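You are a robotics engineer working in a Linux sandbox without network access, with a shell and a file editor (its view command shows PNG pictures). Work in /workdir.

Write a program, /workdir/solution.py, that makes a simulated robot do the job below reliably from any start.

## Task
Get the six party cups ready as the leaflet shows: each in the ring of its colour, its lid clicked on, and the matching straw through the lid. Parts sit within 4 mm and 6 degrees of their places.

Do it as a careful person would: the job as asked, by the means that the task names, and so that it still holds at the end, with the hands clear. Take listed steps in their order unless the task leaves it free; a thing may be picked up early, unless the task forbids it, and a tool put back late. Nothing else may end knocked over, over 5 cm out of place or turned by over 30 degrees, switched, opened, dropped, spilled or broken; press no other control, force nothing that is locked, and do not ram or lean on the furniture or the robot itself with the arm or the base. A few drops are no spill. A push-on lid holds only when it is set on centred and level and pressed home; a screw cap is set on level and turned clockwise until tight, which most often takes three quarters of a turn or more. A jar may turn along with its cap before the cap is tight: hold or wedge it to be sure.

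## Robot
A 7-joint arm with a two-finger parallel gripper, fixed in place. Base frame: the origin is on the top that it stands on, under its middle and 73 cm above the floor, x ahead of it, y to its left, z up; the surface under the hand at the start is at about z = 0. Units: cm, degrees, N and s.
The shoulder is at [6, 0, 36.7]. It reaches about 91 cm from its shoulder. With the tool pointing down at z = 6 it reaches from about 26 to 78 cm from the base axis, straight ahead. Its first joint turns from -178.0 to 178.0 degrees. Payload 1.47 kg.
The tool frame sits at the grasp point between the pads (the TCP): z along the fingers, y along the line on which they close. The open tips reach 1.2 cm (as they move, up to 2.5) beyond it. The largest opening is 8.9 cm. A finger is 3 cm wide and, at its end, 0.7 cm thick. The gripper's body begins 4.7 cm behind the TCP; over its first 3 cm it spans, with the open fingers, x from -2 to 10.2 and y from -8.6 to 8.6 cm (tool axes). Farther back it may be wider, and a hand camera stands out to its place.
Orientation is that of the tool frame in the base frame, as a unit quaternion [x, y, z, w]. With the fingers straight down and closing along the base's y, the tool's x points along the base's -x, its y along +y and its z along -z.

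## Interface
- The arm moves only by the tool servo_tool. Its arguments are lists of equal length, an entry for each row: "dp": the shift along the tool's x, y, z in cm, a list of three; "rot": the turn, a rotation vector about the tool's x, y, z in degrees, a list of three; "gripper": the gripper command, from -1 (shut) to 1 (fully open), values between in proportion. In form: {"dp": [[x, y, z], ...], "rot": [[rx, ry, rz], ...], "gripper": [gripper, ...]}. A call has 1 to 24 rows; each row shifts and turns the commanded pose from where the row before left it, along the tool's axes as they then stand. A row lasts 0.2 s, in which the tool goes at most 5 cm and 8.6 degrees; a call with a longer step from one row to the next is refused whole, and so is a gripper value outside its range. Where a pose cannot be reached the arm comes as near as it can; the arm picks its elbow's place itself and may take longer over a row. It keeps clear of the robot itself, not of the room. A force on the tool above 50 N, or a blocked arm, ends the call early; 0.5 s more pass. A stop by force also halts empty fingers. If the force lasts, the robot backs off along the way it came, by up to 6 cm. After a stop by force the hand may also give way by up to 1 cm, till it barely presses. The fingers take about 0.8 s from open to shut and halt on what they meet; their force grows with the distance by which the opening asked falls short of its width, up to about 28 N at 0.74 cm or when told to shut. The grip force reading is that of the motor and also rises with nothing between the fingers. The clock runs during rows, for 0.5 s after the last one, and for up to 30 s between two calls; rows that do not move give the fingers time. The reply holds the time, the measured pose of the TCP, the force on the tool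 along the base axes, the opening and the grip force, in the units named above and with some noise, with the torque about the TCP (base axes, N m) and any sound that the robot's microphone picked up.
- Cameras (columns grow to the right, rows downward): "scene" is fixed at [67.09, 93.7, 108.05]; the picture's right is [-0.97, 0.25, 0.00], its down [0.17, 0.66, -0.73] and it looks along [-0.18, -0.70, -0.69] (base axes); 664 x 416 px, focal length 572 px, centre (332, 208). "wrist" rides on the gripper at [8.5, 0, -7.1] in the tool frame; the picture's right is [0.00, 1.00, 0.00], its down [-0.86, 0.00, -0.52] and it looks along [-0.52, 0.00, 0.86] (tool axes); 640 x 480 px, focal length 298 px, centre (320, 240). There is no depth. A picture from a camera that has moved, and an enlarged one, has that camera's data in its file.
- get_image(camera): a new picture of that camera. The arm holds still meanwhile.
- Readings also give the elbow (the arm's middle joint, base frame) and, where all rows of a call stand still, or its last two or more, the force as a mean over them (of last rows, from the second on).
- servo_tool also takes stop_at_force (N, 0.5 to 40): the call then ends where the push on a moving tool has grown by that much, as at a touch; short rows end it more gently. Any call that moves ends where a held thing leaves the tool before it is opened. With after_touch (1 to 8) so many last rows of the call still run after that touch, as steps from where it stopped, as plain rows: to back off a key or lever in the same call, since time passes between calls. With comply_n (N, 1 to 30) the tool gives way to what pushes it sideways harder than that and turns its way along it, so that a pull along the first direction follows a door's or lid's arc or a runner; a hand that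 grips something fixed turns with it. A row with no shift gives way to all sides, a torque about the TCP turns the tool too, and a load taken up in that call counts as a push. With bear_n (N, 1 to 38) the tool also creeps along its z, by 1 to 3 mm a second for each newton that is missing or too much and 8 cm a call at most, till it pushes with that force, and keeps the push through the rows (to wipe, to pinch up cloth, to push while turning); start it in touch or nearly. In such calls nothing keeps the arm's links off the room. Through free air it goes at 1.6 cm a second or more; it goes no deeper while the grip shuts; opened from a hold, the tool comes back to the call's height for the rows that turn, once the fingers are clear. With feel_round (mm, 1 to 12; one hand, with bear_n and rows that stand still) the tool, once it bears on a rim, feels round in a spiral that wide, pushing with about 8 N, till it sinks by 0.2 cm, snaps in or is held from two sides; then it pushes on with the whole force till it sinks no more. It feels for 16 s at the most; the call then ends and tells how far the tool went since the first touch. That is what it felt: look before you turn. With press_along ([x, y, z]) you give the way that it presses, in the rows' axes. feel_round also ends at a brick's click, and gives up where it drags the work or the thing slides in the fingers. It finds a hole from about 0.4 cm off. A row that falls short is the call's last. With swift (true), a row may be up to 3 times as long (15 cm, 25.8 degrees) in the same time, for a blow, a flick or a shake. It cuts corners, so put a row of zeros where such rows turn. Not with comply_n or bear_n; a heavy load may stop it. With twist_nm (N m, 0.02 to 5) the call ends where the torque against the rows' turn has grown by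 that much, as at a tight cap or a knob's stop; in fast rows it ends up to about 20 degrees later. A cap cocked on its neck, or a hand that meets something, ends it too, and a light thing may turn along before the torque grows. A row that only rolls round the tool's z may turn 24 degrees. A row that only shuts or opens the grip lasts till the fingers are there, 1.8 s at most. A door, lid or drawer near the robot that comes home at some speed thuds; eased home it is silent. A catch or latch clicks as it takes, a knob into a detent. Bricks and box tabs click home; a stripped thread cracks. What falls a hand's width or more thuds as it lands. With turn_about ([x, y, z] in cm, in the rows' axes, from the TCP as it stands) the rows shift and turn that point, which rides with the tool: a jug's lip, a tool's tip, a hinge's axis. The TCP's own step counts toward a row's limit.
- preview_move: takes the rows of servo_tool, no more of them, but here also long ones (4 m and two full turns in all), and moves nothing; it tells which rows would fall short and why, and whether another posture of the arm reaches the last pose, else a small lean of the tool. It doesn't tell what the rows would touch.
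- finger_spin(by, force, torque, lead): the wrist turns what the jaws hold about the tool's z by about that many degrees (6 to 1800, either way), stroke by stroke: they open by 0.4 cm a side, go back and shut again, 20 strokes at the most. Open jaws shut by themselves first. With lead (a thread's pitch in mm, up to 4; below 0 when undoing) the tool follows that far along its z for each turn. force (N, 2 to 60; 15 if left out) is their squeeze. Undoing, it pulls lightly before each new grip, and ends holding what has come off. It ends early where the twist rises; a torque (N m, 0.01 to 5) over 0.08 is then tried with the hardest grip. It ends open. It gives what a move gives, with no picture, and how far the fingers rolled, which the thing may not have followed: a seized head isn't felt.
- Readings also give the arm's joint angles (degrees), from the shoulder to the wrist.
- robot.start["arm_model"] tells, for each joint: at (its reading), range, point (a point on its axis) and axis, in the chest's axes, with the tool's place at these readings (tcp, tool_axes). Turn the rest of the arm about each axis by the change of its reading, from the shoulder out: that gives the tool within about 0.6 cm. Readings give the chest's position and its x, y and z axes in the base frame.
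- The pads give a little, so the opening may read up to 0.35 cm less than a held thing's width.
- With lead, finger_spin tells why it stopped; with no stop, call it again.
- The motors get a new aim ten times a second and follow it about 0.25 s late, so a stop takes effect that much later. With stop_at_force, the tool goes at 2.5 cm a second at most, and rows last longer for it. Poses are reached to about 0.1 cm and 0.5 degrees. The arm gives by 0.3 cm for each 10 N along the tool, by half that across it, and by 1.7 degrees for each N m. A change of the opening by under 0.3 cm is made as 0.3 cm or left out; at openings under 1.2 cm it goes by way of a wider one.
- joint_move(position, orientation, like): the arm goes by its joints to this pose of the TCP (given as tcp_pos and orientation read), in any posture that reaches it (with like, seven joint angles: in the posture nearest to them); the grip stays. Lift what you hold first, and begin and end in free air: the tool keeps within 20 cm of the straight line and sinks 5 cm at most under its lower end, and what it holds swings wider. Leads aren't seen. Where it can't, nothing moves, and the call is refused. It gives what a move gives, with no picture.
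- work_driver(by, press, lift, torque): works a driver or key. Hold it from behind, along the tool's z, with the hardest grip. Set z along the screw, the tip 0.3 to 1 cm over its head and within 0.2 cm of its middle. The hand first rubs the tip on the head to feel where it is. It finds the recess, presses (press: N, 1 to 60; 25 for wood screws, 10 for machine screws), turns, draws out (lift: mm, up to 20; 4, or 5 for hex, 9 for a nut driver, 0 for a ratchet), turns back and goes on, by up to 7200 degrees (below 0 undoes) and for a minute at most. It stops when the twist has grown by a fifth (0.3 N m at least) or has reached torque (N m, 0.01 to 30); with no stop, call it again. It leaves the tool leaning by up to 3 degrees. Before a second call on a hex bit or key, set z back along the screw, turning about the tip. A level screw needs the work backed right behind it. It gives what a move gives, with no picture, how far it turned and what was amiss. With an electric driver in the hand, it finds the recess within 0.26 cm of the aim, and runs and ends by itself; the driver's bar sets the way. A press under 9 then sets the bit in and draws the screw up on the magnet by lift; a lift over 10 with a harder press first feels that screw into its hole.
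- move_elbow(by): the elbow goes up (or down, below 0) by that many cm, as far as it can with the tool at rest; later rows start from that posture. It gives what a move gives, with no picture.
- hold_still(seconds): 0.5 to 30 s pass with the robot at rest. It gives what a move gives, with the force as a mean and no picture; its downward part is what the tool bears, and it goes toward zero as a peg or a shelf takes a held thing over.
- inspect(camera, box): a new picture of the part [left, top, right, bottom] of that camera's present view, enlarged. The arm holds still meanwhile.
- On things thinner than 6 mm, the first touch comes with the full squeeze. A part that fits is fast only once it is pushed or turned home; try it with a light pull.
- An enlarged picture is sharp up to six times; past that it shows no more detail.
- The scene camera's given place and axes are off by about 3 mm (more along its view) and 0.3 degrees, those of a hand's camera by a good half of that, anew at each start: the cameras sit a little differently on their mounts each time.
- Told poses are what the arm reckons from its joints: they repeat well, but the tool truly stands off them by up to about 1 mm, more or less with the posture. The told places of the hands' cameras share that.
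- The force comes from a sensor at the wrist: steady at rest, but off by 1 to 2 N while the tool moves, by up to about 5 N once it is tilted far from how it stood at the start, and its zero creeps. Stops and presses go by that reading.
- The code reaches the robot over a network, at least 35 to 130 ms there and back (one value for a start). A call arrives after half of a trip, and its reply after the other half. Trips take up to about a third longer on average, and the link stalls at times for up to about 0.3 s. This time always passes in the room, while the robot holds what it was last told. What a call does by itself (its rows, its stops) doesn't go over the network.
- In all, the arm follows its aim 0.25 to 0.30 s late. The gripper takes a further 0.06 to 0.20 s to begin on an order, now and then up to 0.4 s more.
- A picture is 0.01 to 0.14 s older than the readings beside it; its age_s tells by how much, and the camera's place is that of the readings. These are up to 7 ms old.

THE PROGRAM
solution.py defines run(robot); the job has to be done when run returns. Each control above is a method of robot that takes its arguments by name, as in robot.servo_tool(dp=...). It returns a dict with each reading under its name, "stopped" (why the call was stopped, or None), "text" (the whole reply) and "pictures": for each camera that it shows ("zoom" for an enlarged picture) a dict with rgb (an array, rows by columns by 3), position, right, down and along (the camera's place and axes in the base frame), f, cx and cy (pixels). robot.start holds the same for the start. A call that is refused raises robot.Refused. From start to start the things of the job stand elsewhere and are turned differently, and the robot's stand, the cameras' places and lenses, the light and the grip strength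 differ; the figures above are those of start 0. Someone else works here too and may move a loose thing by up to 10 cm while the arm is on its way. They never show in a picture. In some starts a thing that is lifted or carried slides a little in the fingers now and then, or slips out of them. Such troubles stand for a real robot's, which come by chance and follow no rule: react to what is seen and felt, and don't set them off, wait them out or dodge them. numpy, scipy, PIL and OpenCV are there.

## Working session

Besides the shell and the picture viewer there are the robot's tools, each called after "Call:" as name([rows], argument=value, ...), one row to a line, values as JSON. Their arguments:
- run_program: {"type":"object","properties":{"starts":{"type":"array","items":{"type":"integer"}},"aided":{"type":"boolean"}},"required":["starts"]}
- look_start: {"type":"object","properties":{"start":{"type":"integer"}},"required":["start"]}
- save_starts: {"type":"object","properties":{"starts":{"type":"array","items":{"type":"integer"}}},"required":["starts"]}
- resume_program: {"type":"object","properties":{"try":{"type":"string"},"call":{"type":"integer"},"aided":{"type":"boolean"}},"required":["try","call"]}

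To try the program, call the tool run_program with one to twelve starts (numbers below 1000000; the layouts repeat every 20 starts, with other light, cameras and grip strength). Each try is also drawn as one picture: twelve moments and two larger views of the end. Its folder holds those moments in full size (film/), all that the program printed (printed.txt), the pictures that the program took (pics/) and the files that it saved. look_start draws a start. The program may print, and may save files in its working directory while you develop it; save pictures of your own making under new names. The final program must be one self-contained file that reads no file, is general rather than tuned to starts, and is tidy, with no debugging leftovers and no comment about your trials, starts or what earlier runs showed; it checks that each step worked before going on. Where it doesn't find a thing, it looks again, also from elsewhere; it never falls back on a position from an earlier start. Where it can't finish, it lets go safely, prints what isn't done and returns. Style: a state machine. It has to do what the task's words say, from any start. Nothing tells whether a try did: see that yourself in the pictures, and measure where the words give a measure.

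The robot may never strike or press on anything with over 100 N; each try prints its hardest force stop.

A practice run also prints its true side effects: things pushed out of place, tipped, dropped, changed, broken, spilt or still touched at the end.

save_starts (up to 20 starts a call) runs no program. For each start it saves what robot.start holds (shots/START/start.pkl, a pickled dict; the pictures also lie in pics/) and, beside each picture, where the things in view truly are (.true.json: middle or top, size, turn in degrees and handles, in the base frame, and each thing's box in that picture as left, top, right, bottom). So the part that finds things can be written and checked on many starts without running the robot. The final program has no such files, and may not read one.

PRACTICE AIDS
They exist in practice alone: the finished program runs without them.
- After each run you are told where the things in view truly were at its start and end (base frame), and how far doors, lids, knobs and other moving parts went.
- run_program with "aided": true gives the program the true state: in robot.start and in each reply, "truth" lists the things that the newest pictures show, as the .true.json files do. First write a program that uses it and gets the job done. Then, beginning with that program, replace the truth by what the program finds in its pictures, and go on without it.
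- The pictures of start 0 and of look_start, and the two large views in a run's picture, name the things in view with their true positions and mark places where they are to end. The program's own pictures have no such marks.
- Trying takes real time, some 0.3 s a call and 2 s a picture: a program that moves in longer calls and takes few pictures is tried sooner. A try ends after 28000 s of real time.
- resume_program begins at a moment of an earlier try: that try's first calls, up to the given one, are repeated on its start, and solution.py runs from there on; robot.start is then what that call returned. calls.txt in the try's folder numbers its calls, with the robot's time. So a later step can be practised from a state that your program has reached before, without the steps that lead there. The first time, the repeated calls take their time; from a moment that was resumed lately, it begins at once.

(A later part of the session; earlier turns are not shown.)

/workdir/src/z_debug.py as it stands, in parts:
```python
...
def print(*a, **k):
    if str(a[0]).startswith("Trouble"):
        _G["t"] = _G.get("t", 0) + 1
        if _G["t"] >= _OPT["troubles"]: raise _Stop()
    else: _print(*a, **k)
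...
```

View /workdir/view/ends.png

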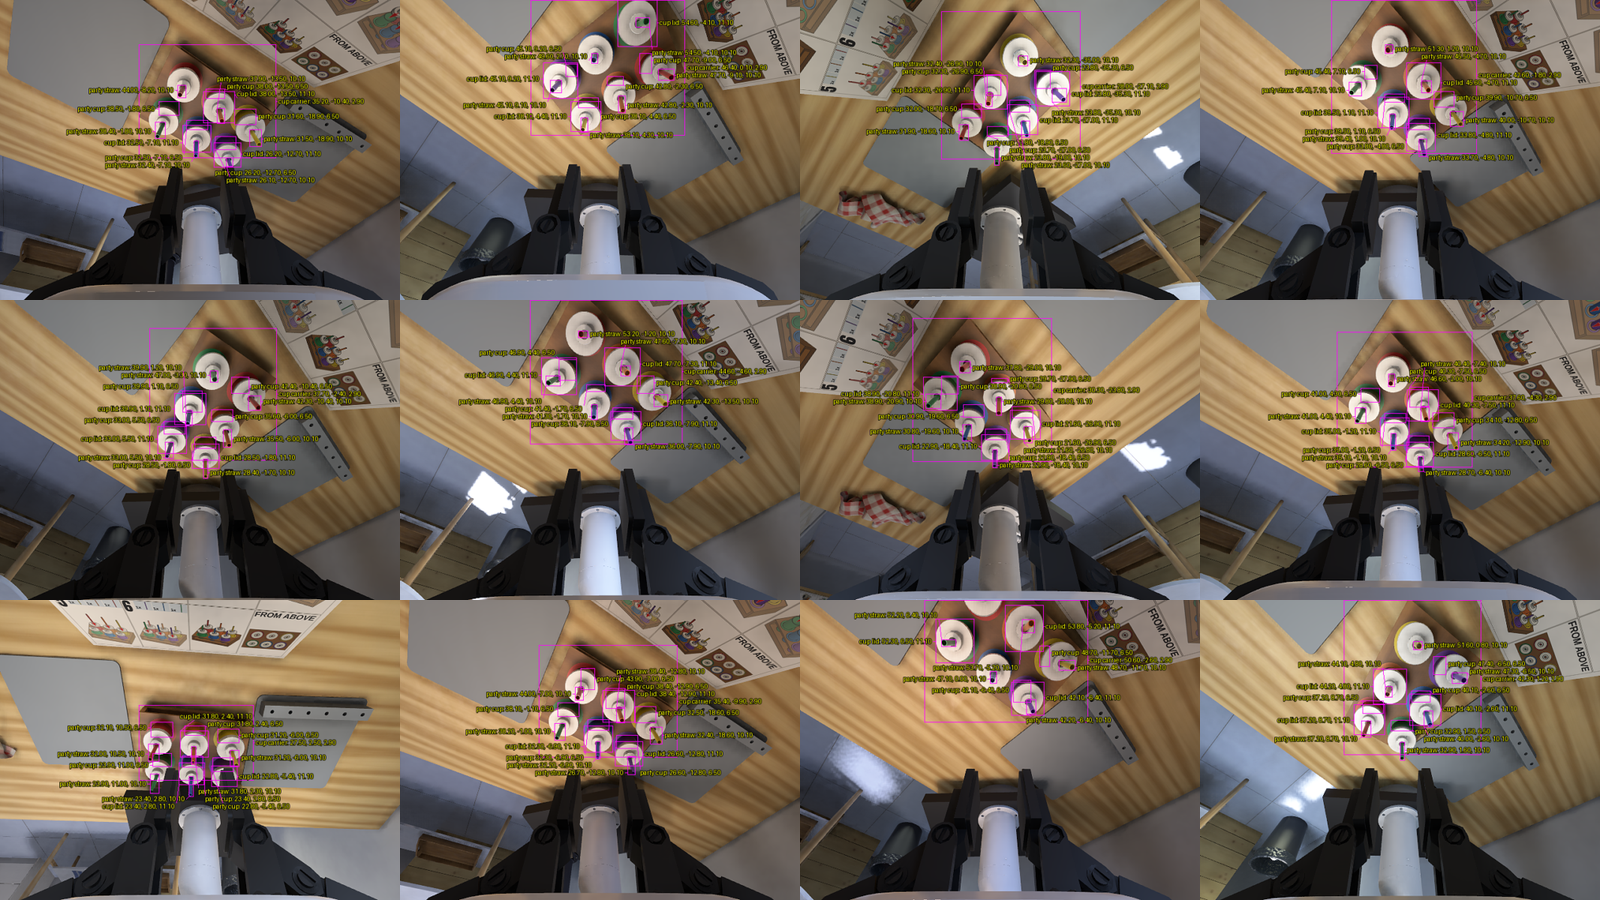

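```bash
cd /workdir && head -5 runs/040_start282/calls.txt | cut -c1-300; grep -c -i click runs/040_start2*/calls.txt; grep -n "click" -B12 -A12 solution.py | sed -n 1,170p
```

```text
1 1.8 s servo_tool
2 4.4 s joint_move
3 4.5 s preview_move
4 7.5 s servo_tool
5 7.6 s get_image
runs/040_start276/calls.txt:0
runs/040_start277/calls.txt:0
runs/040_start278/calls.txt:0
runs/040_start279/calls.txt:0
runs/040_start280/calls.txt:0
runs/040_start281/calls.txt:0
runs/040_start282/calls.txt:0
runs/040_start283/calls.txt:0
runs/040_start284/calls.txt:0
runs/040_start285/calls.txt:0
runs/040_start286/calls.txt:0
runs/040_start287/calls.txt:0
1:"""Party cup set: six cups into their rings, six lids clicked on, six straws through the lids.
2-
3-Things are found by fitting their known shapes to pictures of the wrist camera, whose mount is
4-calibrated on the carrier's rings. Grasps and routes are checked against a model of the hand, the
5-arm and all that was seen. A state machine takes the leaflet's steps in order and checks each one.
6-Units: cm, degrees, N; base frame unless said otherwise.
7-"""
8-from collections import Counter
9-from contextlib import suppress
10-from dataclasses import dataclass
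11-from itertools import combinations, product
12-
13-import cv2
--
2019-                    break
2020-            if hand.empty():
2021-                break
2022-            if self.foot_height() < LID_RESTING + 0.25:
2023-                return self.press_lid
2024-            twist = 100 * hand.twist - np.cross(self.held.carried_by(hand.pose).foot - hand.pose.p, hand.load)
2025-            self.goal = self.goal.placed(self.goal.foot + 0.1 * unit(np.cross(EZ, twist)), EZ)
2026-            hand.nudge(lowered * EZ)
2027-            self.check_hold(hand.look())
2028-        raise Trouble("the lid does not go over the cup's rim")
2029-
2030-    def press_lid(self):
2031:        """Press step by step till the lid clicks, and keep the arm from yielding sideways."""
2032-        hand = self.hand
2033-        start, pushed, drift, hand.heard = hand.pose.p, np.zeros(3), np.zeros(3), ""
2034-        while "snap" not in hand.heard and hand.load[2] < 40 and pushed[2] > -3.5:
2035-            drift = 0.5 * drift + (0.7 * (start - hand.pose.p) + 0.012 * hand.load) * [1, 1, 0]
2036-            shift = drift.clip(-0.2, 0.2) - 0.25 * EZ
2037-            hand.nudge(shift)
2038-            pushed += shift
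2039-        hand.nudge(pushed * (hand.pose.p[2] - start[2] - pushed[2]) / min(pushed[2], -0.25))
2040-        if "snap" not in hand.heard:
2041:            raise Trouble("the lid did not click")
2042-        return self.release
2043-
2044-    def sighted(self, height, level):
2045-        """The pose with the straw's tip at this height, on the line of sight to the lid's axis at that level.
2046-
2047-        A picture tells the tip's distance least well, and on this line that does not matter.
2048-        """
2049-        pose = self.pose_at(level)
2050-        sight = pose.R @ (self.held.foot - CAMERA_AT)
2051-        return pose.moved((height - level) * sight / sight[2])
2052-
2053-    def aim_straw(self):
```

```bash
cd /workdir && grep -n "met something" -B30 -A12 solution.py; sed -n 1,400p runs/040_start276/calls.txt | cut -c1-160 | sed -n 60,150p
```

```text
1861-        """Move what keeps the hand from a part, or else draw a lying cup into the open under the shut fingers."""
1862-        hand, part = self.hand, self.part
1863-        self.part = self.planner.blocker(part)
1864-        if self.part:
1865-            return self.approach
1866-        way = self.planner.stroke(part) if part.kind == "cup" and abs(part.tilt - CUP_LYING) < 15 else None
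1867-        if not way and self.scene.doubts(part) > 2:
1868-            return self.give_up
1869-        if not way:
1870-            self.scene.doubt(part)
1871-            raise Trouble(f"there is no room to grasp the {part.name}")
1872-        pose, stroke = way
1873-        hand.asked = 0.0
1874-        self.travel(pose.backed(STANDOFF))
1875-        self.way_back = hand.pose
1876-        self.scene.lose(part)
1877-        if not hand.feel(pose.moved(0.8 * EZ), 3.0) and hand.feel(pose.moved(-0.8 * EZ), 2.0, 0.1):
1878-            hand.wipe(stroke, 4.0)
1879-            part.foot = part.foot + stroke
1880-        self.way_back = hand.pose.backed(STANDOFF)
1881-        hand.glide(self.way_back)
1882-        return self.choose
1883-
1884-    def take(self):
1885-        hand, part, grasp = self.hand, self.part, self.grasp
1886-        grasp.follow(part)
1887-        self.way_back = grasp.pose.backed(STANDOFF)
1888-        short = 0.7 * grasp.grounded * EZ
1889-        hand.settle(grasp.pose.moved(short).backed(4.5), np.zeros(3), 0.15)
1890-        if hand.feel(grasp.pose.moved(short), 6.0):
1891:            raise Trouble(f"the fingers met something at the {part.name}")
1892-        if not self.locate(hand.look(), part, 0.4):
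1893-            raise Trouble(f"the {part.name} has moved")
1894-        grasp.follow(part)
1895-        hand.settle(grasp.pose.moved(short), np.zeros(3), 0.1)
1896-        if grasp.grounded:
1897-            hand.touch_down(grasp.pose)
1898-        sideways = hand.pose.R[:, 1]
1899-        held = part.seen_from(hand.pose.moved((part.at(-grasp.hold.foot @ grasp.hold.axis) - hand.pose.p) @ sideways * sideways))
1900-        if not hand.seize(girth(grasp.hold)):
1901-            hand.grip(opening(hand.width))
1902-            raise Trouble(f"the fingers missed the {part.name}")
1903-        self.held, self.way_back = held, hand.pose.moved(grasp.way_out * STANDOFF)
60 103.8 s servo_tool
61 105.8 s servo_tool
62 107.1 s servo_tool
63 108.9 s servo_tool
64 109.0 s get_image
65 109.7 s preview_move
66 112.5 s servo_tool
67 112.6 s preview_move
68 115.3 s servo_tool
69 116.5 s move_elbow
70 116.6 s get_image
71 118.7 s servo_tool
72 121.5 s servo_tool
73 121.7 s get_image
74 123.4 s servo_tool
75 124.4 s servo_tool
76 126.2 s servo_tool
77 128.1 s servo_tool
78 128.3 s preview_move
79 132.8 s servo_tool
80 132.9 s get_image
81 135.9 s servo_tool
82 139.0 s servo_tool
83 139.1 s get_image
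84 141.1 s servo_tool
85 143.8 s servo_tool
86 146.0 s servo_tool
87 147.2 s servo_tool
88 148.9 s servo_tool
89 149.0 s get_image
90 149.5 s preview_move
91 152.3 s servo_tool
92 152.5 s get_image
93 154.6 s servo_tool
94 157.5 s servo_tool
95 157.6 s get_image
96 159.3 s servo_tool
97 160.4 s servo_tool
98 161.8 s servo_tool
99 163.7 s servo_tool
100 163.9 s preview_move
101 166.3 s servo_tool
102 166.5 s get_image
103 169.6 s servo_tool
104 172.9 s servo_tool
105 173.0 s get_image
106 175.0 s servo_tool
107 177.7 s servo_tool
108 180.1 s servo_tool
109 181.1 s servo_tool
110 182.8 s servo_tool
111 182.9 s get_image
112 184.0 s preview_move
113 187.8 s servo_tool
114 187.9 s get_image
115 190.0 s servo_tool
116 192.2 s servo_tool
117 193.8 s servo_tool
118 195.2 s preview_move
119 199.0 s servo_tool
120 199.1 s preview_move
121 203.0 s servo_tool
122 203.1 s get_image
123 204.8 s preview_move
124 208.2 s servo_tool
125 208.3 s preview_move
126 211.8 s servo_tool
127 211.9 s get_image
128 214.0 s servo_tool
129 216.9 s servo_tool
130 217.0 s get_image
131 218.9 s servo_tool
132 220.7 s servo_tool
133 222.5 s servo_tool
134 222.9 s preview_move
135 226.1 s servo_tool
136 226.2 s preview_move
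137 229.5 s servo_tool
138 230.5 s move_elbow
139 230.6 s get_image
140 233.5 s servo_tool
141 236.7 s servo_tool
142 236.8 s get_image
143 238.8 s servo_tool
144 241.7 s servo_tool
145 243.8 s servo_tool
146 245.1 s servo_tool
147 246.7 s servo_tool
148 246.8 s get_image
149 248.3 s preview_move
150 252.1 s servo_tool
```

```bash
cd /workdir && sed -n 1715,1860p solution.py
```

```text
        self.step = self.part = self.grasp = self.held = self.goal = self.yaw = self.way_back = self.straw_end = None
        self.overview, self.inspected, self.errand = [], False, False
        self.states, self.troubles = Counter(), Counter()

    def run(self):
        state = self.wake
        while state:
            self.states[self.step] += 1
            if self.states[self.step] > MOST_STATES or self.troubles[self.step] > MOST_TROUBLES:
                state = self.give_up
            try:
                state = state()
            except (Trouble, self.robot.Refused, np.linalg.LinAlgError) as trouble:
                print(f"Trouble: {trouble}.")
                self.troubles[self.step] += 1
                state = self.recover
            self.planner.whim = min(0.2 * self.troubles[self.step], 1.5)

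    def travel(self, pose):
        self.way_back = None
        self.hand.follow(self.planner.route(self.hand.pose, pose, self.hand.gap, self.held))

    def look_at(self, point, distance, side, lean=0.0):
        self.travel(self.planner.viewpoint(point, distance, side, lean, self.held))
        return self.hand.look()

    # Getting to know the table.

    def wake(self):
        self.hand.glide(self.hand.pose.moved(max(SURVEY_HEIGHT - 2 - self.hand.pose.p[2], 0.5) * EZ))
        self.straighten()
        return self.survey

    def straighten(self):
        self.hand.swing_to(from_polar([SURVEY_RADIUS, bearing(self.hand.pose.p), SURVEY_HEIGHT, 0, 0, 0]))

    def sweep(self):
        """Pictures of the whole table from high up."""
        shots = []
        for azimuth, side in SURVEY:
            azimuth += self.planner.whim * self.planner.chance.uniform(-8, 8)
            self.travel(from_polar([SURVEY_RADIUS, azimuth, SURVEY_HEIGHT, side, 0, 0]))
            shots.append(self.hand.shoot())
        if not self.overview:
            self.hand.camera.balance([shot[0] for shot in shots])
        return [View(*shot, self.hand.camera) for shot in shots]

    def survey(self):
        self.scene = self.planner.scene = Scene()
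        self.overview = self.sweep()
        self.scene.map(self.overview)
        return self.calibrate

    def calibrate(self):
        scene, camera = self.scene, self.hand.camera
        views = [self.look_at(scene.carrier.at(0, 0, CARRIER_TOP), 28, side, lean) for side, lean in CALIBRATION]
        carrier = calibrate(views, scene.carrier, camera)
        if carrier.score < 0.6:
            raise Trouble("the carrier's rings are not seen well")
        for view in self.overview:
            view.remount(camera.mount)
        scene.map(self.overview)
        scene.carrier, scene.homes = carrier, [part.placed(part.foot, EZ) for part in scene.loose if part.tilt < 5]
        return self.choose

    # Finding a part.

    def choose(self):
        left = [step for step in self.steps if step not in self.scene.placed]
        if not left:
            return self.finish if self.inspected else self.inspect
        self.step = left[0]
        self.goal = self.scene.goal(*self.step)
        parts = [part for part in self.scene.loose if part.name == self.goal.name]
        if self.scene.lost or not parts:
            return self.search
        self.part = min(parts, key=lambda part: (self.scene.doubts(part), apart(part.foot, self.goal.foot)))
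        return self.approach

    def look_round(self, point, distance, sides=(-100, 0, 100)):
        return [self.look_at(point, distance, side) for side in sides]

    def search(self):
        """Look for a part round where it was lost, and then all over the table."""
        scene = self.scene
        wanted = scene.lost.pop() if scene.lost else scene.likely_place(self.goal)
        centre = np.r_[wanted.middle[:2], 3.0]
        views = self.look_round(centre, 36)
        found = scene.find(wanted, views, centre, 26)
        if not found or scene.doubts(found):
            found = scene.find(wanted, views + self.sweep(), np.array([35.0, -5.0, 0.0]), 55) or found
        if not found:
            raise Trouble(f"the {wanted.name} is not to be seen")
        scene.loose.append(found)
        return self.choose

    def locate(self, view, part, slack):
        """Measure a loose part from near by, allowing for about this much of a shift."""
        others = self.scene.near(part)
        guesses, floor = [part], None
        if part.kind == "straw" and not part.fallen:
            floor = part.foot[2] + RACK_TOP
            grid = level_grid(part.foot, 1.6 * slack, 0.1, 0.0)
            response = straw_response([view], part.colour, grid, part.foot[2], floor)
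            guesses.append(part.placed(grid.reshape(-1, 3)[response.argmax()] + part.foot[2] * EZ, EZ))
        elif part.kind == "straw":
            guesses += [part.placed(part.foot + k * slack * unit(np.cross(EZ, part.axis)), part.axis) for k in (-0.6, 0.6)]
        elif part.kind == "lid" and part.tilt > 150:
            guesses += slides(part.placed(part.foot, -EZ), [EZ], (-0.3, 0, 0.3))
        elif part.kind == "lid":
            guesses += [lid for lid in detect_lids(view, part.foot, 2, part.foot[2], most=3) if apart(lid.foot, part.foot) < 3]
        elif not part.fallen and part.foot[2] < 1.5:
            guesses += detect_cups(view, part.colour, self.scene.backdrop(view))
        shift, lift, tilt = {"cup": (1.0, 0.25, 8), "lid": (0.5, 0.15, 5), "straw": (0.5, 0.08, 1.5)}[part.kind]
        spread, spans = slack * np.array([shift, shift, lift]), pixels(view, part, shift * np.array([0.8, 0.5, 0.25, 0, 0]))

        def refit(guess):
            return fit_part([view], guess, spread, slack * tilt, spans, others=others, floor=floor)

        seen = max(map(refit, guesses), key=lambda fit: fit.score)
        if part.kind == "cup":
            seen = best_tilt(seen, refit, CUP_HEIGHT, (9, 18))
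        if seen.score < CONVINCING[part.kind]:
            self.scene.doubt(part)
            raise Trouble(f"the {part.name} is not where it was")
        moved = np.linalg.norm(seen.middle - part.middle) > 1.2 * slack or angle_between(seen.axis, part.axis) > 6
        part.foot, part.axis, part.score = seen.foot, seen.axis, seen.score
        return not moved

    # Taking it.

    def approach(self):
        """Go to a part. One that cannot be taken to its goal as it lies, or that is in the way, is first moved elsewhere."""
        hand, part, planner = self.hand, self.part, self.planner
        direct = planner.grasp(part, self.goal) if part.name == self.goal.name else None
        spare = None if direct and direct.cost < 10 else planner.grasp(part)
        self.grasp = direct if not spare or direct and direct.cost < spare.cost + 10 else spare
        self.errand = self.grasp is spare
        if not self.grasp:
            return self.make_room
        part.foot, part.axis = self.grasp.part.foot, self.grasp.part.axis
        hand.asked = opening(girth(self.grasp.hold))
        self.travel(self.grasp.pose.backed(STANDOFF))
        return self.take if self.locate(hand.look(), part, 1.0) else self.approach

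    def make_room(self):
```

```bash
cd /workdir && sed -n 1903,2130p solution.py
```

```text
        self.held, self.way_back = held, hand.pose.moved(grasp.way_out * STANDOFF)
        self.scene.loose.remove(part)
        hand.glide(self.way_back, 2.0)
        return self.put_down if self.errand else self.carry

    def write_off(self):
        """Take the held part as lost."""
        part, self.held = self.held.carried_by(self.hand.pose), None
        self.scene.lose(part)
        raise Trouble(f"the {part.name} has left the fingers")

    def check_hold(self, view):
        """Measure how the held part sits in the fingers; tells whether that is about as before."""
        before = self.held.carried_by(view.tool)
        seen = fit_held(view, before)
        shown = seen.score > CONVINCING[seen.kind]
        if self.hand.empty() or not (shown or self.hand.holds()):
            self.write_off()
        if not shown:
            raise Trouble(f"the {seen.name} is not seen well in the fingers")
        self.held = seen.seen_from(view.tool)
        return angle_between(seen.axis, before.axis) < 6

    # Putting it in its place.

    def pose_at(self, height):
        """The tool's pose with the held part over its goal and its foot at this height."""
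        return poses_for(self.held, self.goal.placed(np.r_[self.goal.foot[:2], height], self.goal.axis), self.yaw)

    def foot_height(self):
        return self.held.carried_by(self.hand.pose).foot[2]

    def in_hand(self, view):
        return [self.held.carried_by(view.tool)] if self.held else []

    def carry(self):
        self.goal = self.scene.goal(*self.step)
        self.yaw, cost = self.planner.placing(self.held, self.goal)
        if not np.isfinite(cost) or self.held.kind == "straw" and not STRAW_LEANS[0] - 7 < lean_of(self.held) < STRAW_LEANS[1] + 10:
            return self.put_down
        above = self.pose_at(self.goal.foot[2] + self.scene.clear_rise(self.goal))
        self.travel(above.moved(aside_for_look(self.held, above)))
        view = self.hand.look()
        steady = self.check_hold(view)
        rings = self.check_carrier([view])
        if not (rings if self.held.kind == "cup" else self.check_base(view)) and not self.inspected:
            return self.inspect
        before, self.goal = self.goal, self.scene.goal(*self.step)
        return self.line_up if steady and apart(before.foot, self.goal.foot) < 1.0 else self.carry

    def check_carrier(self, views, guess=None):
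        parts = self.scene.parts() + [part for view in views for part in self.in_hand(view)]
        carrier = fit_carrier(views, guess or self.scene.carrier, parts)
        if carrier.score > 0.4:
            self.scene.move_carrier(carrier)
        return carrier.score > 0.4

    def check_base(self, view):
        """Measure the cup that a lid goes on, or the lid that a straw goes through."""
        kind, colour = self.step
        return self.check_placed([view], KINDS[KINDS.index(kind) - 1], colour)

    def check_placed(self, views, kind, colour):
        """Measure a part that stands in the carrier; tells whether it sits as it should."""
        part = self.scene.placed[kind, colour]
        others = [other for other in self.scene.near(part) if apart(other.foot, part.foot) > 3 or other.top[2] > part.top[2]]
        others += [held for view in views for held in self.in_hand(view)]
        floor = {"cup": CARRIER_TOP + 0.3, "lid": None, "straw": HUB_LEVEL + 0.2}[kind]
        pivot, spread, play, slant = ((HUB_LEVEL - STRAW_SEATED, (0.1, 0.1, 0.3), 1.0, 9) if kind == "straw"
                                      else (part.length, (0.3, 0.3, 0.06), 0.5, 6))

        def refit(guess):
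            return fit_part(views, guess, spread, 1.5, pixels(views[0], part, (0.5, 0.3, 0, 0)), pivot, others=others, floor=floor)

        seen = refit(part.placed(part.at(pivot) - pivot * EZ, EZ))
        if kind == "straw":
            seen = best_tilt(seen, refit, pivot, (3,))
        off = np.linalg.norm(seen.at(pivot) - self.scene.goal(kind, colour).at(pivot))
        sits = seen.score > 0.3 and seen.tilt < slant and off < play and colour_share(views, seen, others) > 0.35
        if sits:
            self.scene.placed[kind, colour] = seen
        return sits

    def line_up(self):
        hand, kind = self.hand, self.held.kind
        self.way_back = self.pose_at(self.foot_height())
        hand.glide(self.way_back)
        if kind == "straw":
            return self.aim_straw
        if hand.feel(self.pose_at(ENTRY[kind] + 1.0), 6.0):
            raise Trouble(f"something lies under the {self.held.name}")
        if not self.check_hold(hand.look()):
            raise Trouble(f"the {self.held.name} has swung in the fingers")
        hand.settle(self.pose_at(ENTRY[kind]), self.held.foot, 0.15)
        return self.set_cup if kind == "cup" else self.fit_lid

    def set_cup(self):
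        if not self.hand.feel(self.pose_at(CARRIER_FLOOR + 0.4), 5.0):
            self.hand.feel(self.pose_at(CARRIER_FLOOR - 0.3), 3.0, 0.12)
        if self.foot_height() > CARRIER_FLOOR + 0.45:
            raise Trouble("the cup does not go down into its ring")
        return self.release

    def fit_lid(self):
        """Lower the lid over the rim. Where it catches, the torque tells on which side it has to go."""
        hand = self.hand
        hand.tare()
        for _ in range(7):
            hand.settle(self.pose_at(RIM_LEVEL + 0.3), self.held.foot, 0.06)
            if hand.tare() > 3.0:
                raise Trouble("something lies on the cup")
            lowered = 0.0
            for depth in (self.foot_height() - RIM_LEVEL + 0.25, 0.15, 0.12):
                hand.nudge(-depth * EZ)
                lowered += depth
                if hand.load[2] > 2.2:
                    break
            if hand.empty():
                break
            if self.foot_height() < LID_RESTING + 0.25:
                return self.press_lid
            twist = 100 * hand.twist - np.cross(self.held.carried_by(hand.pose).foot - hand.pose.p, hand.load)
            self.goal = self.goal.placed(self.goal.foot + 0.1 * unit(np.cross(EZ, twist)), EZ)
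            hand.nudge(lowered * EZ)
            self.check_hold(hand.look())
        raise Trouble("the lid does not go over the cup's rim")

    def press_lid(self):
        """Press step by step till the lid clicks, and keep the arm from yielding sideways."""
        hand = self.hand
        start, pushed, drift, hand.heard = hand.pose.p, np.zeros(3), np.zeros(3), ""
        while "snap" not in hand.heard and hand.load[2] < 40 and pushed[2] > -3.5:
            drift = 0.5 * drift + (0.7 * (start - hand.pose.p) + 0.012 * hand.load) * [1, 1, 0]
            shift = drift.clip(-0.2, 0.2) - 0.25 * EZ
            hand.nudge(shift)
            pushed += shift
        hand.nudge(pushed * (hand.pose.p[2] - start[2] - pushed[2]) / min(pushed[2], -0.25))
        if "snap" not in hand.heard:
            raise Trouble("the lid did not click")
        return self.release

    def sighted(self, height, level):
        """The pose with the straw's tip at this height, on the line of sight to the lid's axis at that level.

        A picture tells the tip's distance least well, and on this line that does not matter.
        """
        pose = self.pose_at(level)
        sight = pose.R @ (self.held.foot - CAMERA_AT)
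        return pose.moved((height - level) * sight / sight[2])

    def aim_straw(self):
        """Measure the tip against the white of the lid beside the hub, and the hole in the same picture."""
        hand, before = self.hand, self.held.foot
        pose = self.sighted(HUB_LEVEL + 1.6, LID_SEATED + LID_DISC)
        hand.glide(pose.moved((HUB_RADIUS + LID_RADIUS) / 2 * pose.R[:, 1]))
        view = hand.look()
        if not self.check_hold(view):
            raise Trouble(f"the {self.held.name} has swung in the fingers")
        if self.check_base(view):
            self.goal = self.scene.goal(*self.step)
        self.straw_end = upper_end(view, self.held)
        return self.thread_straw if np.linalg.norm(self.held.foot - before) < 0.8 else self.aim_straw

    def thread_straw(self):
        """Put the tip a little way into the hole and go on down. A straw that misses slides up in the fingers."""
        hand, held = self.hand, self.held
        hand.glide(self.sighted(HUB_LEVEL + 1.2, HUB_LEVEL))
        hand.settle(self.sighted(ENTRY["straw"], HUB_LEVEL), held.foot, 0.06)
        blocked = hand.feel(self.sighted(HUB_LEVEL - 0.5, HUB_LEVEL), 4.0, 0.15) or hand.feel(self.pose_at(HUB_LEVEL - 1.5), 4.0, 0.2)
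        if not blocked and upper_end(hand.look(), held) < max(self.straw_end, STRAW_LENGTH) + 0.85:
            fingers = hand.pose.to_base(box_corners((-1.5, 1.5), (0,), (tip_reach(hand.gap),)))[:, 2].min()
            hand.feel(self.pose_at(max(STRAW_SEATED - 0.4, self.foot_height() - fingers + HUB_LEVEL + 0.4)), 4.0)
            if self.foot_height() < HUB_LEVEL - 6:
                return self.release
        slide = min(HUB_LEVEL - self.foot_height(), (PALM - held.top[2]) / min(held.axis[2], -0.1))
        self.held = held.placed(held.at(slide), held.axis)
        raise Trouble("the straw missed the hole")

    def let_go(self):
        self.hand.grip(opening(self.hand.width))
        self.held, self.way_back = None, self.hand.pose.moved(STANDOFF * EZ)

    def release(self):
        self.let_go()
        self.scene.placed[self.step], self.inspected = self.goal, False
        self.hand.glide(self.way_back)
        return self.choose if self.check_placed([self.hand.look()], *self.step) else self.inspect

    def inspect(self):
        """Look at the carrier from several sides. What does not sit as it should has to be done again."""
        scene = self.scene
        centre = scene.carrier.at(0, 0, LID_SEATED)
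        views = self.look_round(centre, 28)
        if not (self.check_carrier(views) or self.check_carrier(views, search_carrier(views, centre, 16))):
            raise Trouble("the carrier is not to be seen")
        for colour in self.step[1:] if self.held else COLOURS:
            for kind in [kind for kind in reversed(KINDS) if (kind, colour) in scene.placed]:
                top = scene.placed[kind, colour].top
                if self.check_placed(views, kind, colour) or self.check_placed(self.look_round(top, 24, (140, 50, -50)), kind, colour):
                    break
                scene.lose(scene.placed.pop((kind, colour)))
        self.inspected = True
        if self.held:
            return self.carry if scene.ready_for(*self.step) else self.put_down
        return self.choose

    # When things go wrong.

    def recover(self):
        """Get back into free air, see what is in the fingers, and go on from there."""
        hand = self.hand
        way_back, self.way_back = self.way_back, None
        hand.glide(way_back or hand.pose.moved(np.clip(SURVEY_HEIGHT - hand.pose.p[2], 0.1, 3) * EZ))
        if hand.twisted():
            with suppress(Trouble):
                hand.glide(hand.pose.moved(max(SURVEY_HEIGHT - 12 - hand.pose.p[2], 0.1) * EZ))
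            self.straighten()
        if not self.scene.homes:
            return self.survey
        if not self.held:
            return self.choose
        if self.errand or not self.step or self.troubles[self.step] % 4 == 0:
            return self.put_down
        self.check_hold(hand.look())
        return self.carry

    def put_down(self):
        """Leave the held part at a free place, to take it anew."""
```

```bash
cd /workdir && ls runs/040_start276/pics | grep png | sed -n 1,45p | tr '\n' ' '; sed -n 40,80p runs/040_start276/calls.txt | tr '\n' ';'; cat dev/t43.py
```

```text
000_scene.png 000_wrist.png 006_wrist.png 011_wrist.png 016_wrist.png 022_wrist.png 025_wrist.png 030_wrist.png 034_wrist.png 038_wrist.png 041_wrist.png 046_wrist.png 054_wrist.png 058_wrist.png 068_wrist.png 072_wrist.png 079_wrist.png 086_wrist.png 090_wrist.png 098_wrist.png 102_wrist.png 110_wrist.png 113_wrist.png 117_wrist.png 125_wrist.png 128_wrist.png 135_wrist.png 139_wrist.png 148_wrist.png 154_wrist.png 157_wrist.png 167_wrist.png 170_wrist.png 177_wrist.png 181_wrist.png 184_wrist.png 191_wrist.png 194_wrist.png 201_wrist.png 204_wrist.png 207_wrist.png 214_wrist.png 217_wrist.png 224_wrist.png 229_wrist.png 40 70.5 s servo_tool;41 70.7 s preview_move;42 73.7 s servo_tool;43 75.0 s move_elbow;44 75.1 s get_image;45 77.4 s servo_tool;46 80.3 s servo_tool;47 80.4 s get_image;48 83.2 s servo_tool;49 84.7 s servo_tool;50 86.6 s servo_tool;51 86.8 s preview_move;52 89.7 s servo_tool;53 89.8 s preview_move;54 92.5 s servo_tool;55 92.6 s get_image;56 95.9 s servo_tool;57 99.1 s servo_tool;58 99.2 s get_image;59 101.2 s servo_tool;60 103.8 s servo_tool;61 105.8 s servo_tool;62 107.1 s servo_tool;63 108.9 s servo_tool;64 109.0 s get_image;65 109.7 s preview_move;66 112.5 s servo_tool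;67 112.6 s preview_move;68 115.3 s servo_tool;69 116.5 s move_elbow;70 116.6 s get_image;71 118.7 s servo_tool;72 121.5 s servo_tool;73 121.7 s get_image;74 123.4 s servo_tool;75 124.4 s servo_tool;76 126.2 s servo_tool;77 128.1 s servo_tool;78 128.3 s preview_move;79 132.8 s servo_tool;80 132.9 s get_image;from replay import *
import sys
L=looks(sys.argv[1]); want=[int(a) for a in sys.argv[2:]]
ims=[]
for n in want:
    l=min(L,key=lambda l:abs(l['n']-n)); im=np.ascontiguousarray(np.uint8(np.clip(view_of(l).rgb,0,1)**0.8*255)); cv2.putText(im,'%d %s'%(l['n'],l['state']),(5,18),0,0.6,(255,255,0),2)
    ims.append(cv2.resize(im,None,fx=0.75,fy=0.75,interpolation=cv2.INTER_AREA))
sheet(ims,3 if len(ims)>4 else 2)
```

```bash
cd /workdir && python3 - <<'E'
import glob,json
from PIL import Image, ImageDraw
calls=[l.split() for l in open('runs/040_start276/calls.txt')]
g=[(int(c[0]),c[1]) for c in calls if c[-1]=='get_image']
p=sorted(glob.glob('runs/040_start276/pics/*_wrist.png'))[1:]
print(len(g),len(p))
sel=[(a,f) for a,f in zip(g,p) if 88<=a[0]<=137][:12]
W=Image.new('RGB',(4*400,3*300))
for i,(a,f) in enumerate(sel):
    im=Image.open(f).convert('RGB').resize((400,300)); ImageDraw.Draw(im).text((4,4),f'{a}',fill='yellow'); W.paste(im,(i%4*400,i//4*300))
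    j=json.load(open(f[:-4]+'.json')); print(a,f[-13:],j.get('position'))
W.save('view/c276.png')
E
```

```text
111 111
(89, '149.0') 110_wrist.png [46.99, -12.36, 24.07]
(92, '152.5') 113_wrist.png [52.75, 18.94, 22.33]
(95, '157.6') 117_wrist.png [51.95, 18.25, 14.95]
(102, '166.5') 125_wrist.png [50.0, -6.96, 27.2]
(105, '173.0') 128_wrist.png [52.93, -6.56, 22.17]
(111, '182.9') 135_wrist.png [53.06, -6.48, 24.05]
(114, '187.9') 139_wrist.png [71.24, 19.47, 22.01]
(122, '203.1') 148_wrist.png [72.56, -1.94, 21.61]
(127, '211.9') 154_wrist.png [74.19, 19.98, 21.72]
(130, '217.0') 157_wrist.png [73.19, 19.02, 14.27]
```

View /workdir/view/c276.png

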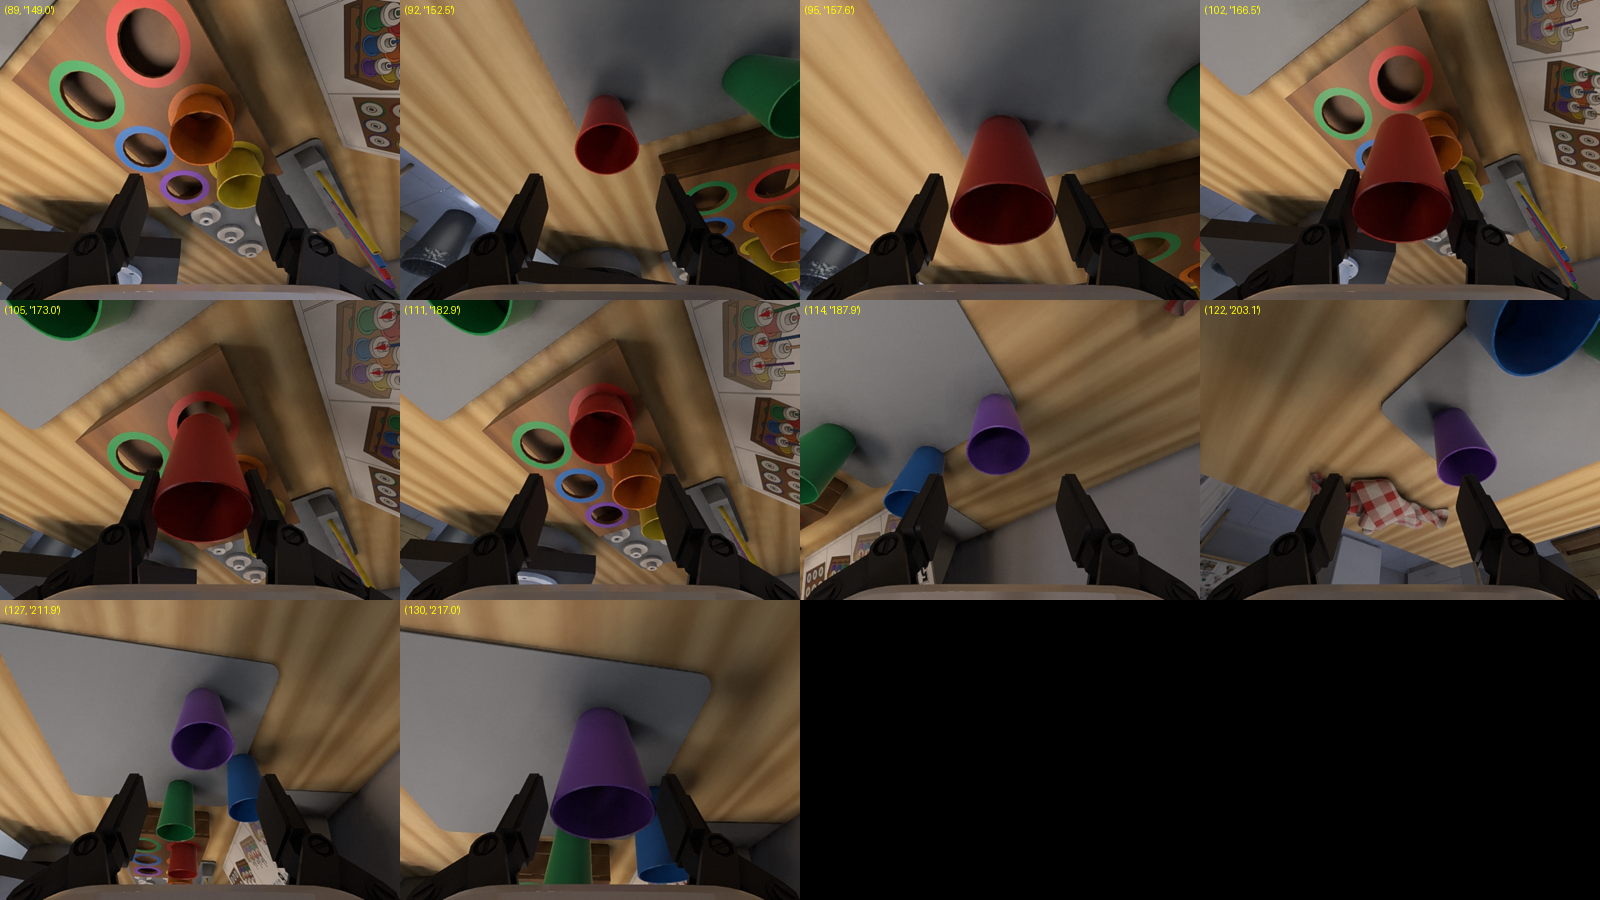

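```bash
cd /workdir && cmp solution.py runs/040_start287/solution.py && echo identical; grep -c "left the fingers" runs/040_start*/printed.txt; grep -n "^import\|^from\|open(\|np.load\|imread\|imwrite" solution.py
```

```text
identical
runs/040_start276/printed.txt:0
runs/040_start277/printed.txt:2
runs/040_start278/printed.txt:1
runs/040_start279/printed.txt:4
runs/040_start280/printed.txt:0
runs/040_start281/printed.txt:2
runs/040_start282/printed.txt:0
runs/040_start283/printed.txt:0
runs/040_start284/printed.txt:0
runs/040_start285/printed.txt:1
runs/040_start286/printed.txt:0
runs/040_start287/printed.txt:0
8:from collections import Counter
9:from contextlib import suppress
10:from dataclasses import dataclass
11:from itertools import combinations, product
13:import cv2
14:import numpy as np
15:from scipy.optimize import linear_sum_assignment
16:from scipy.spatial.transform import Rotation
```

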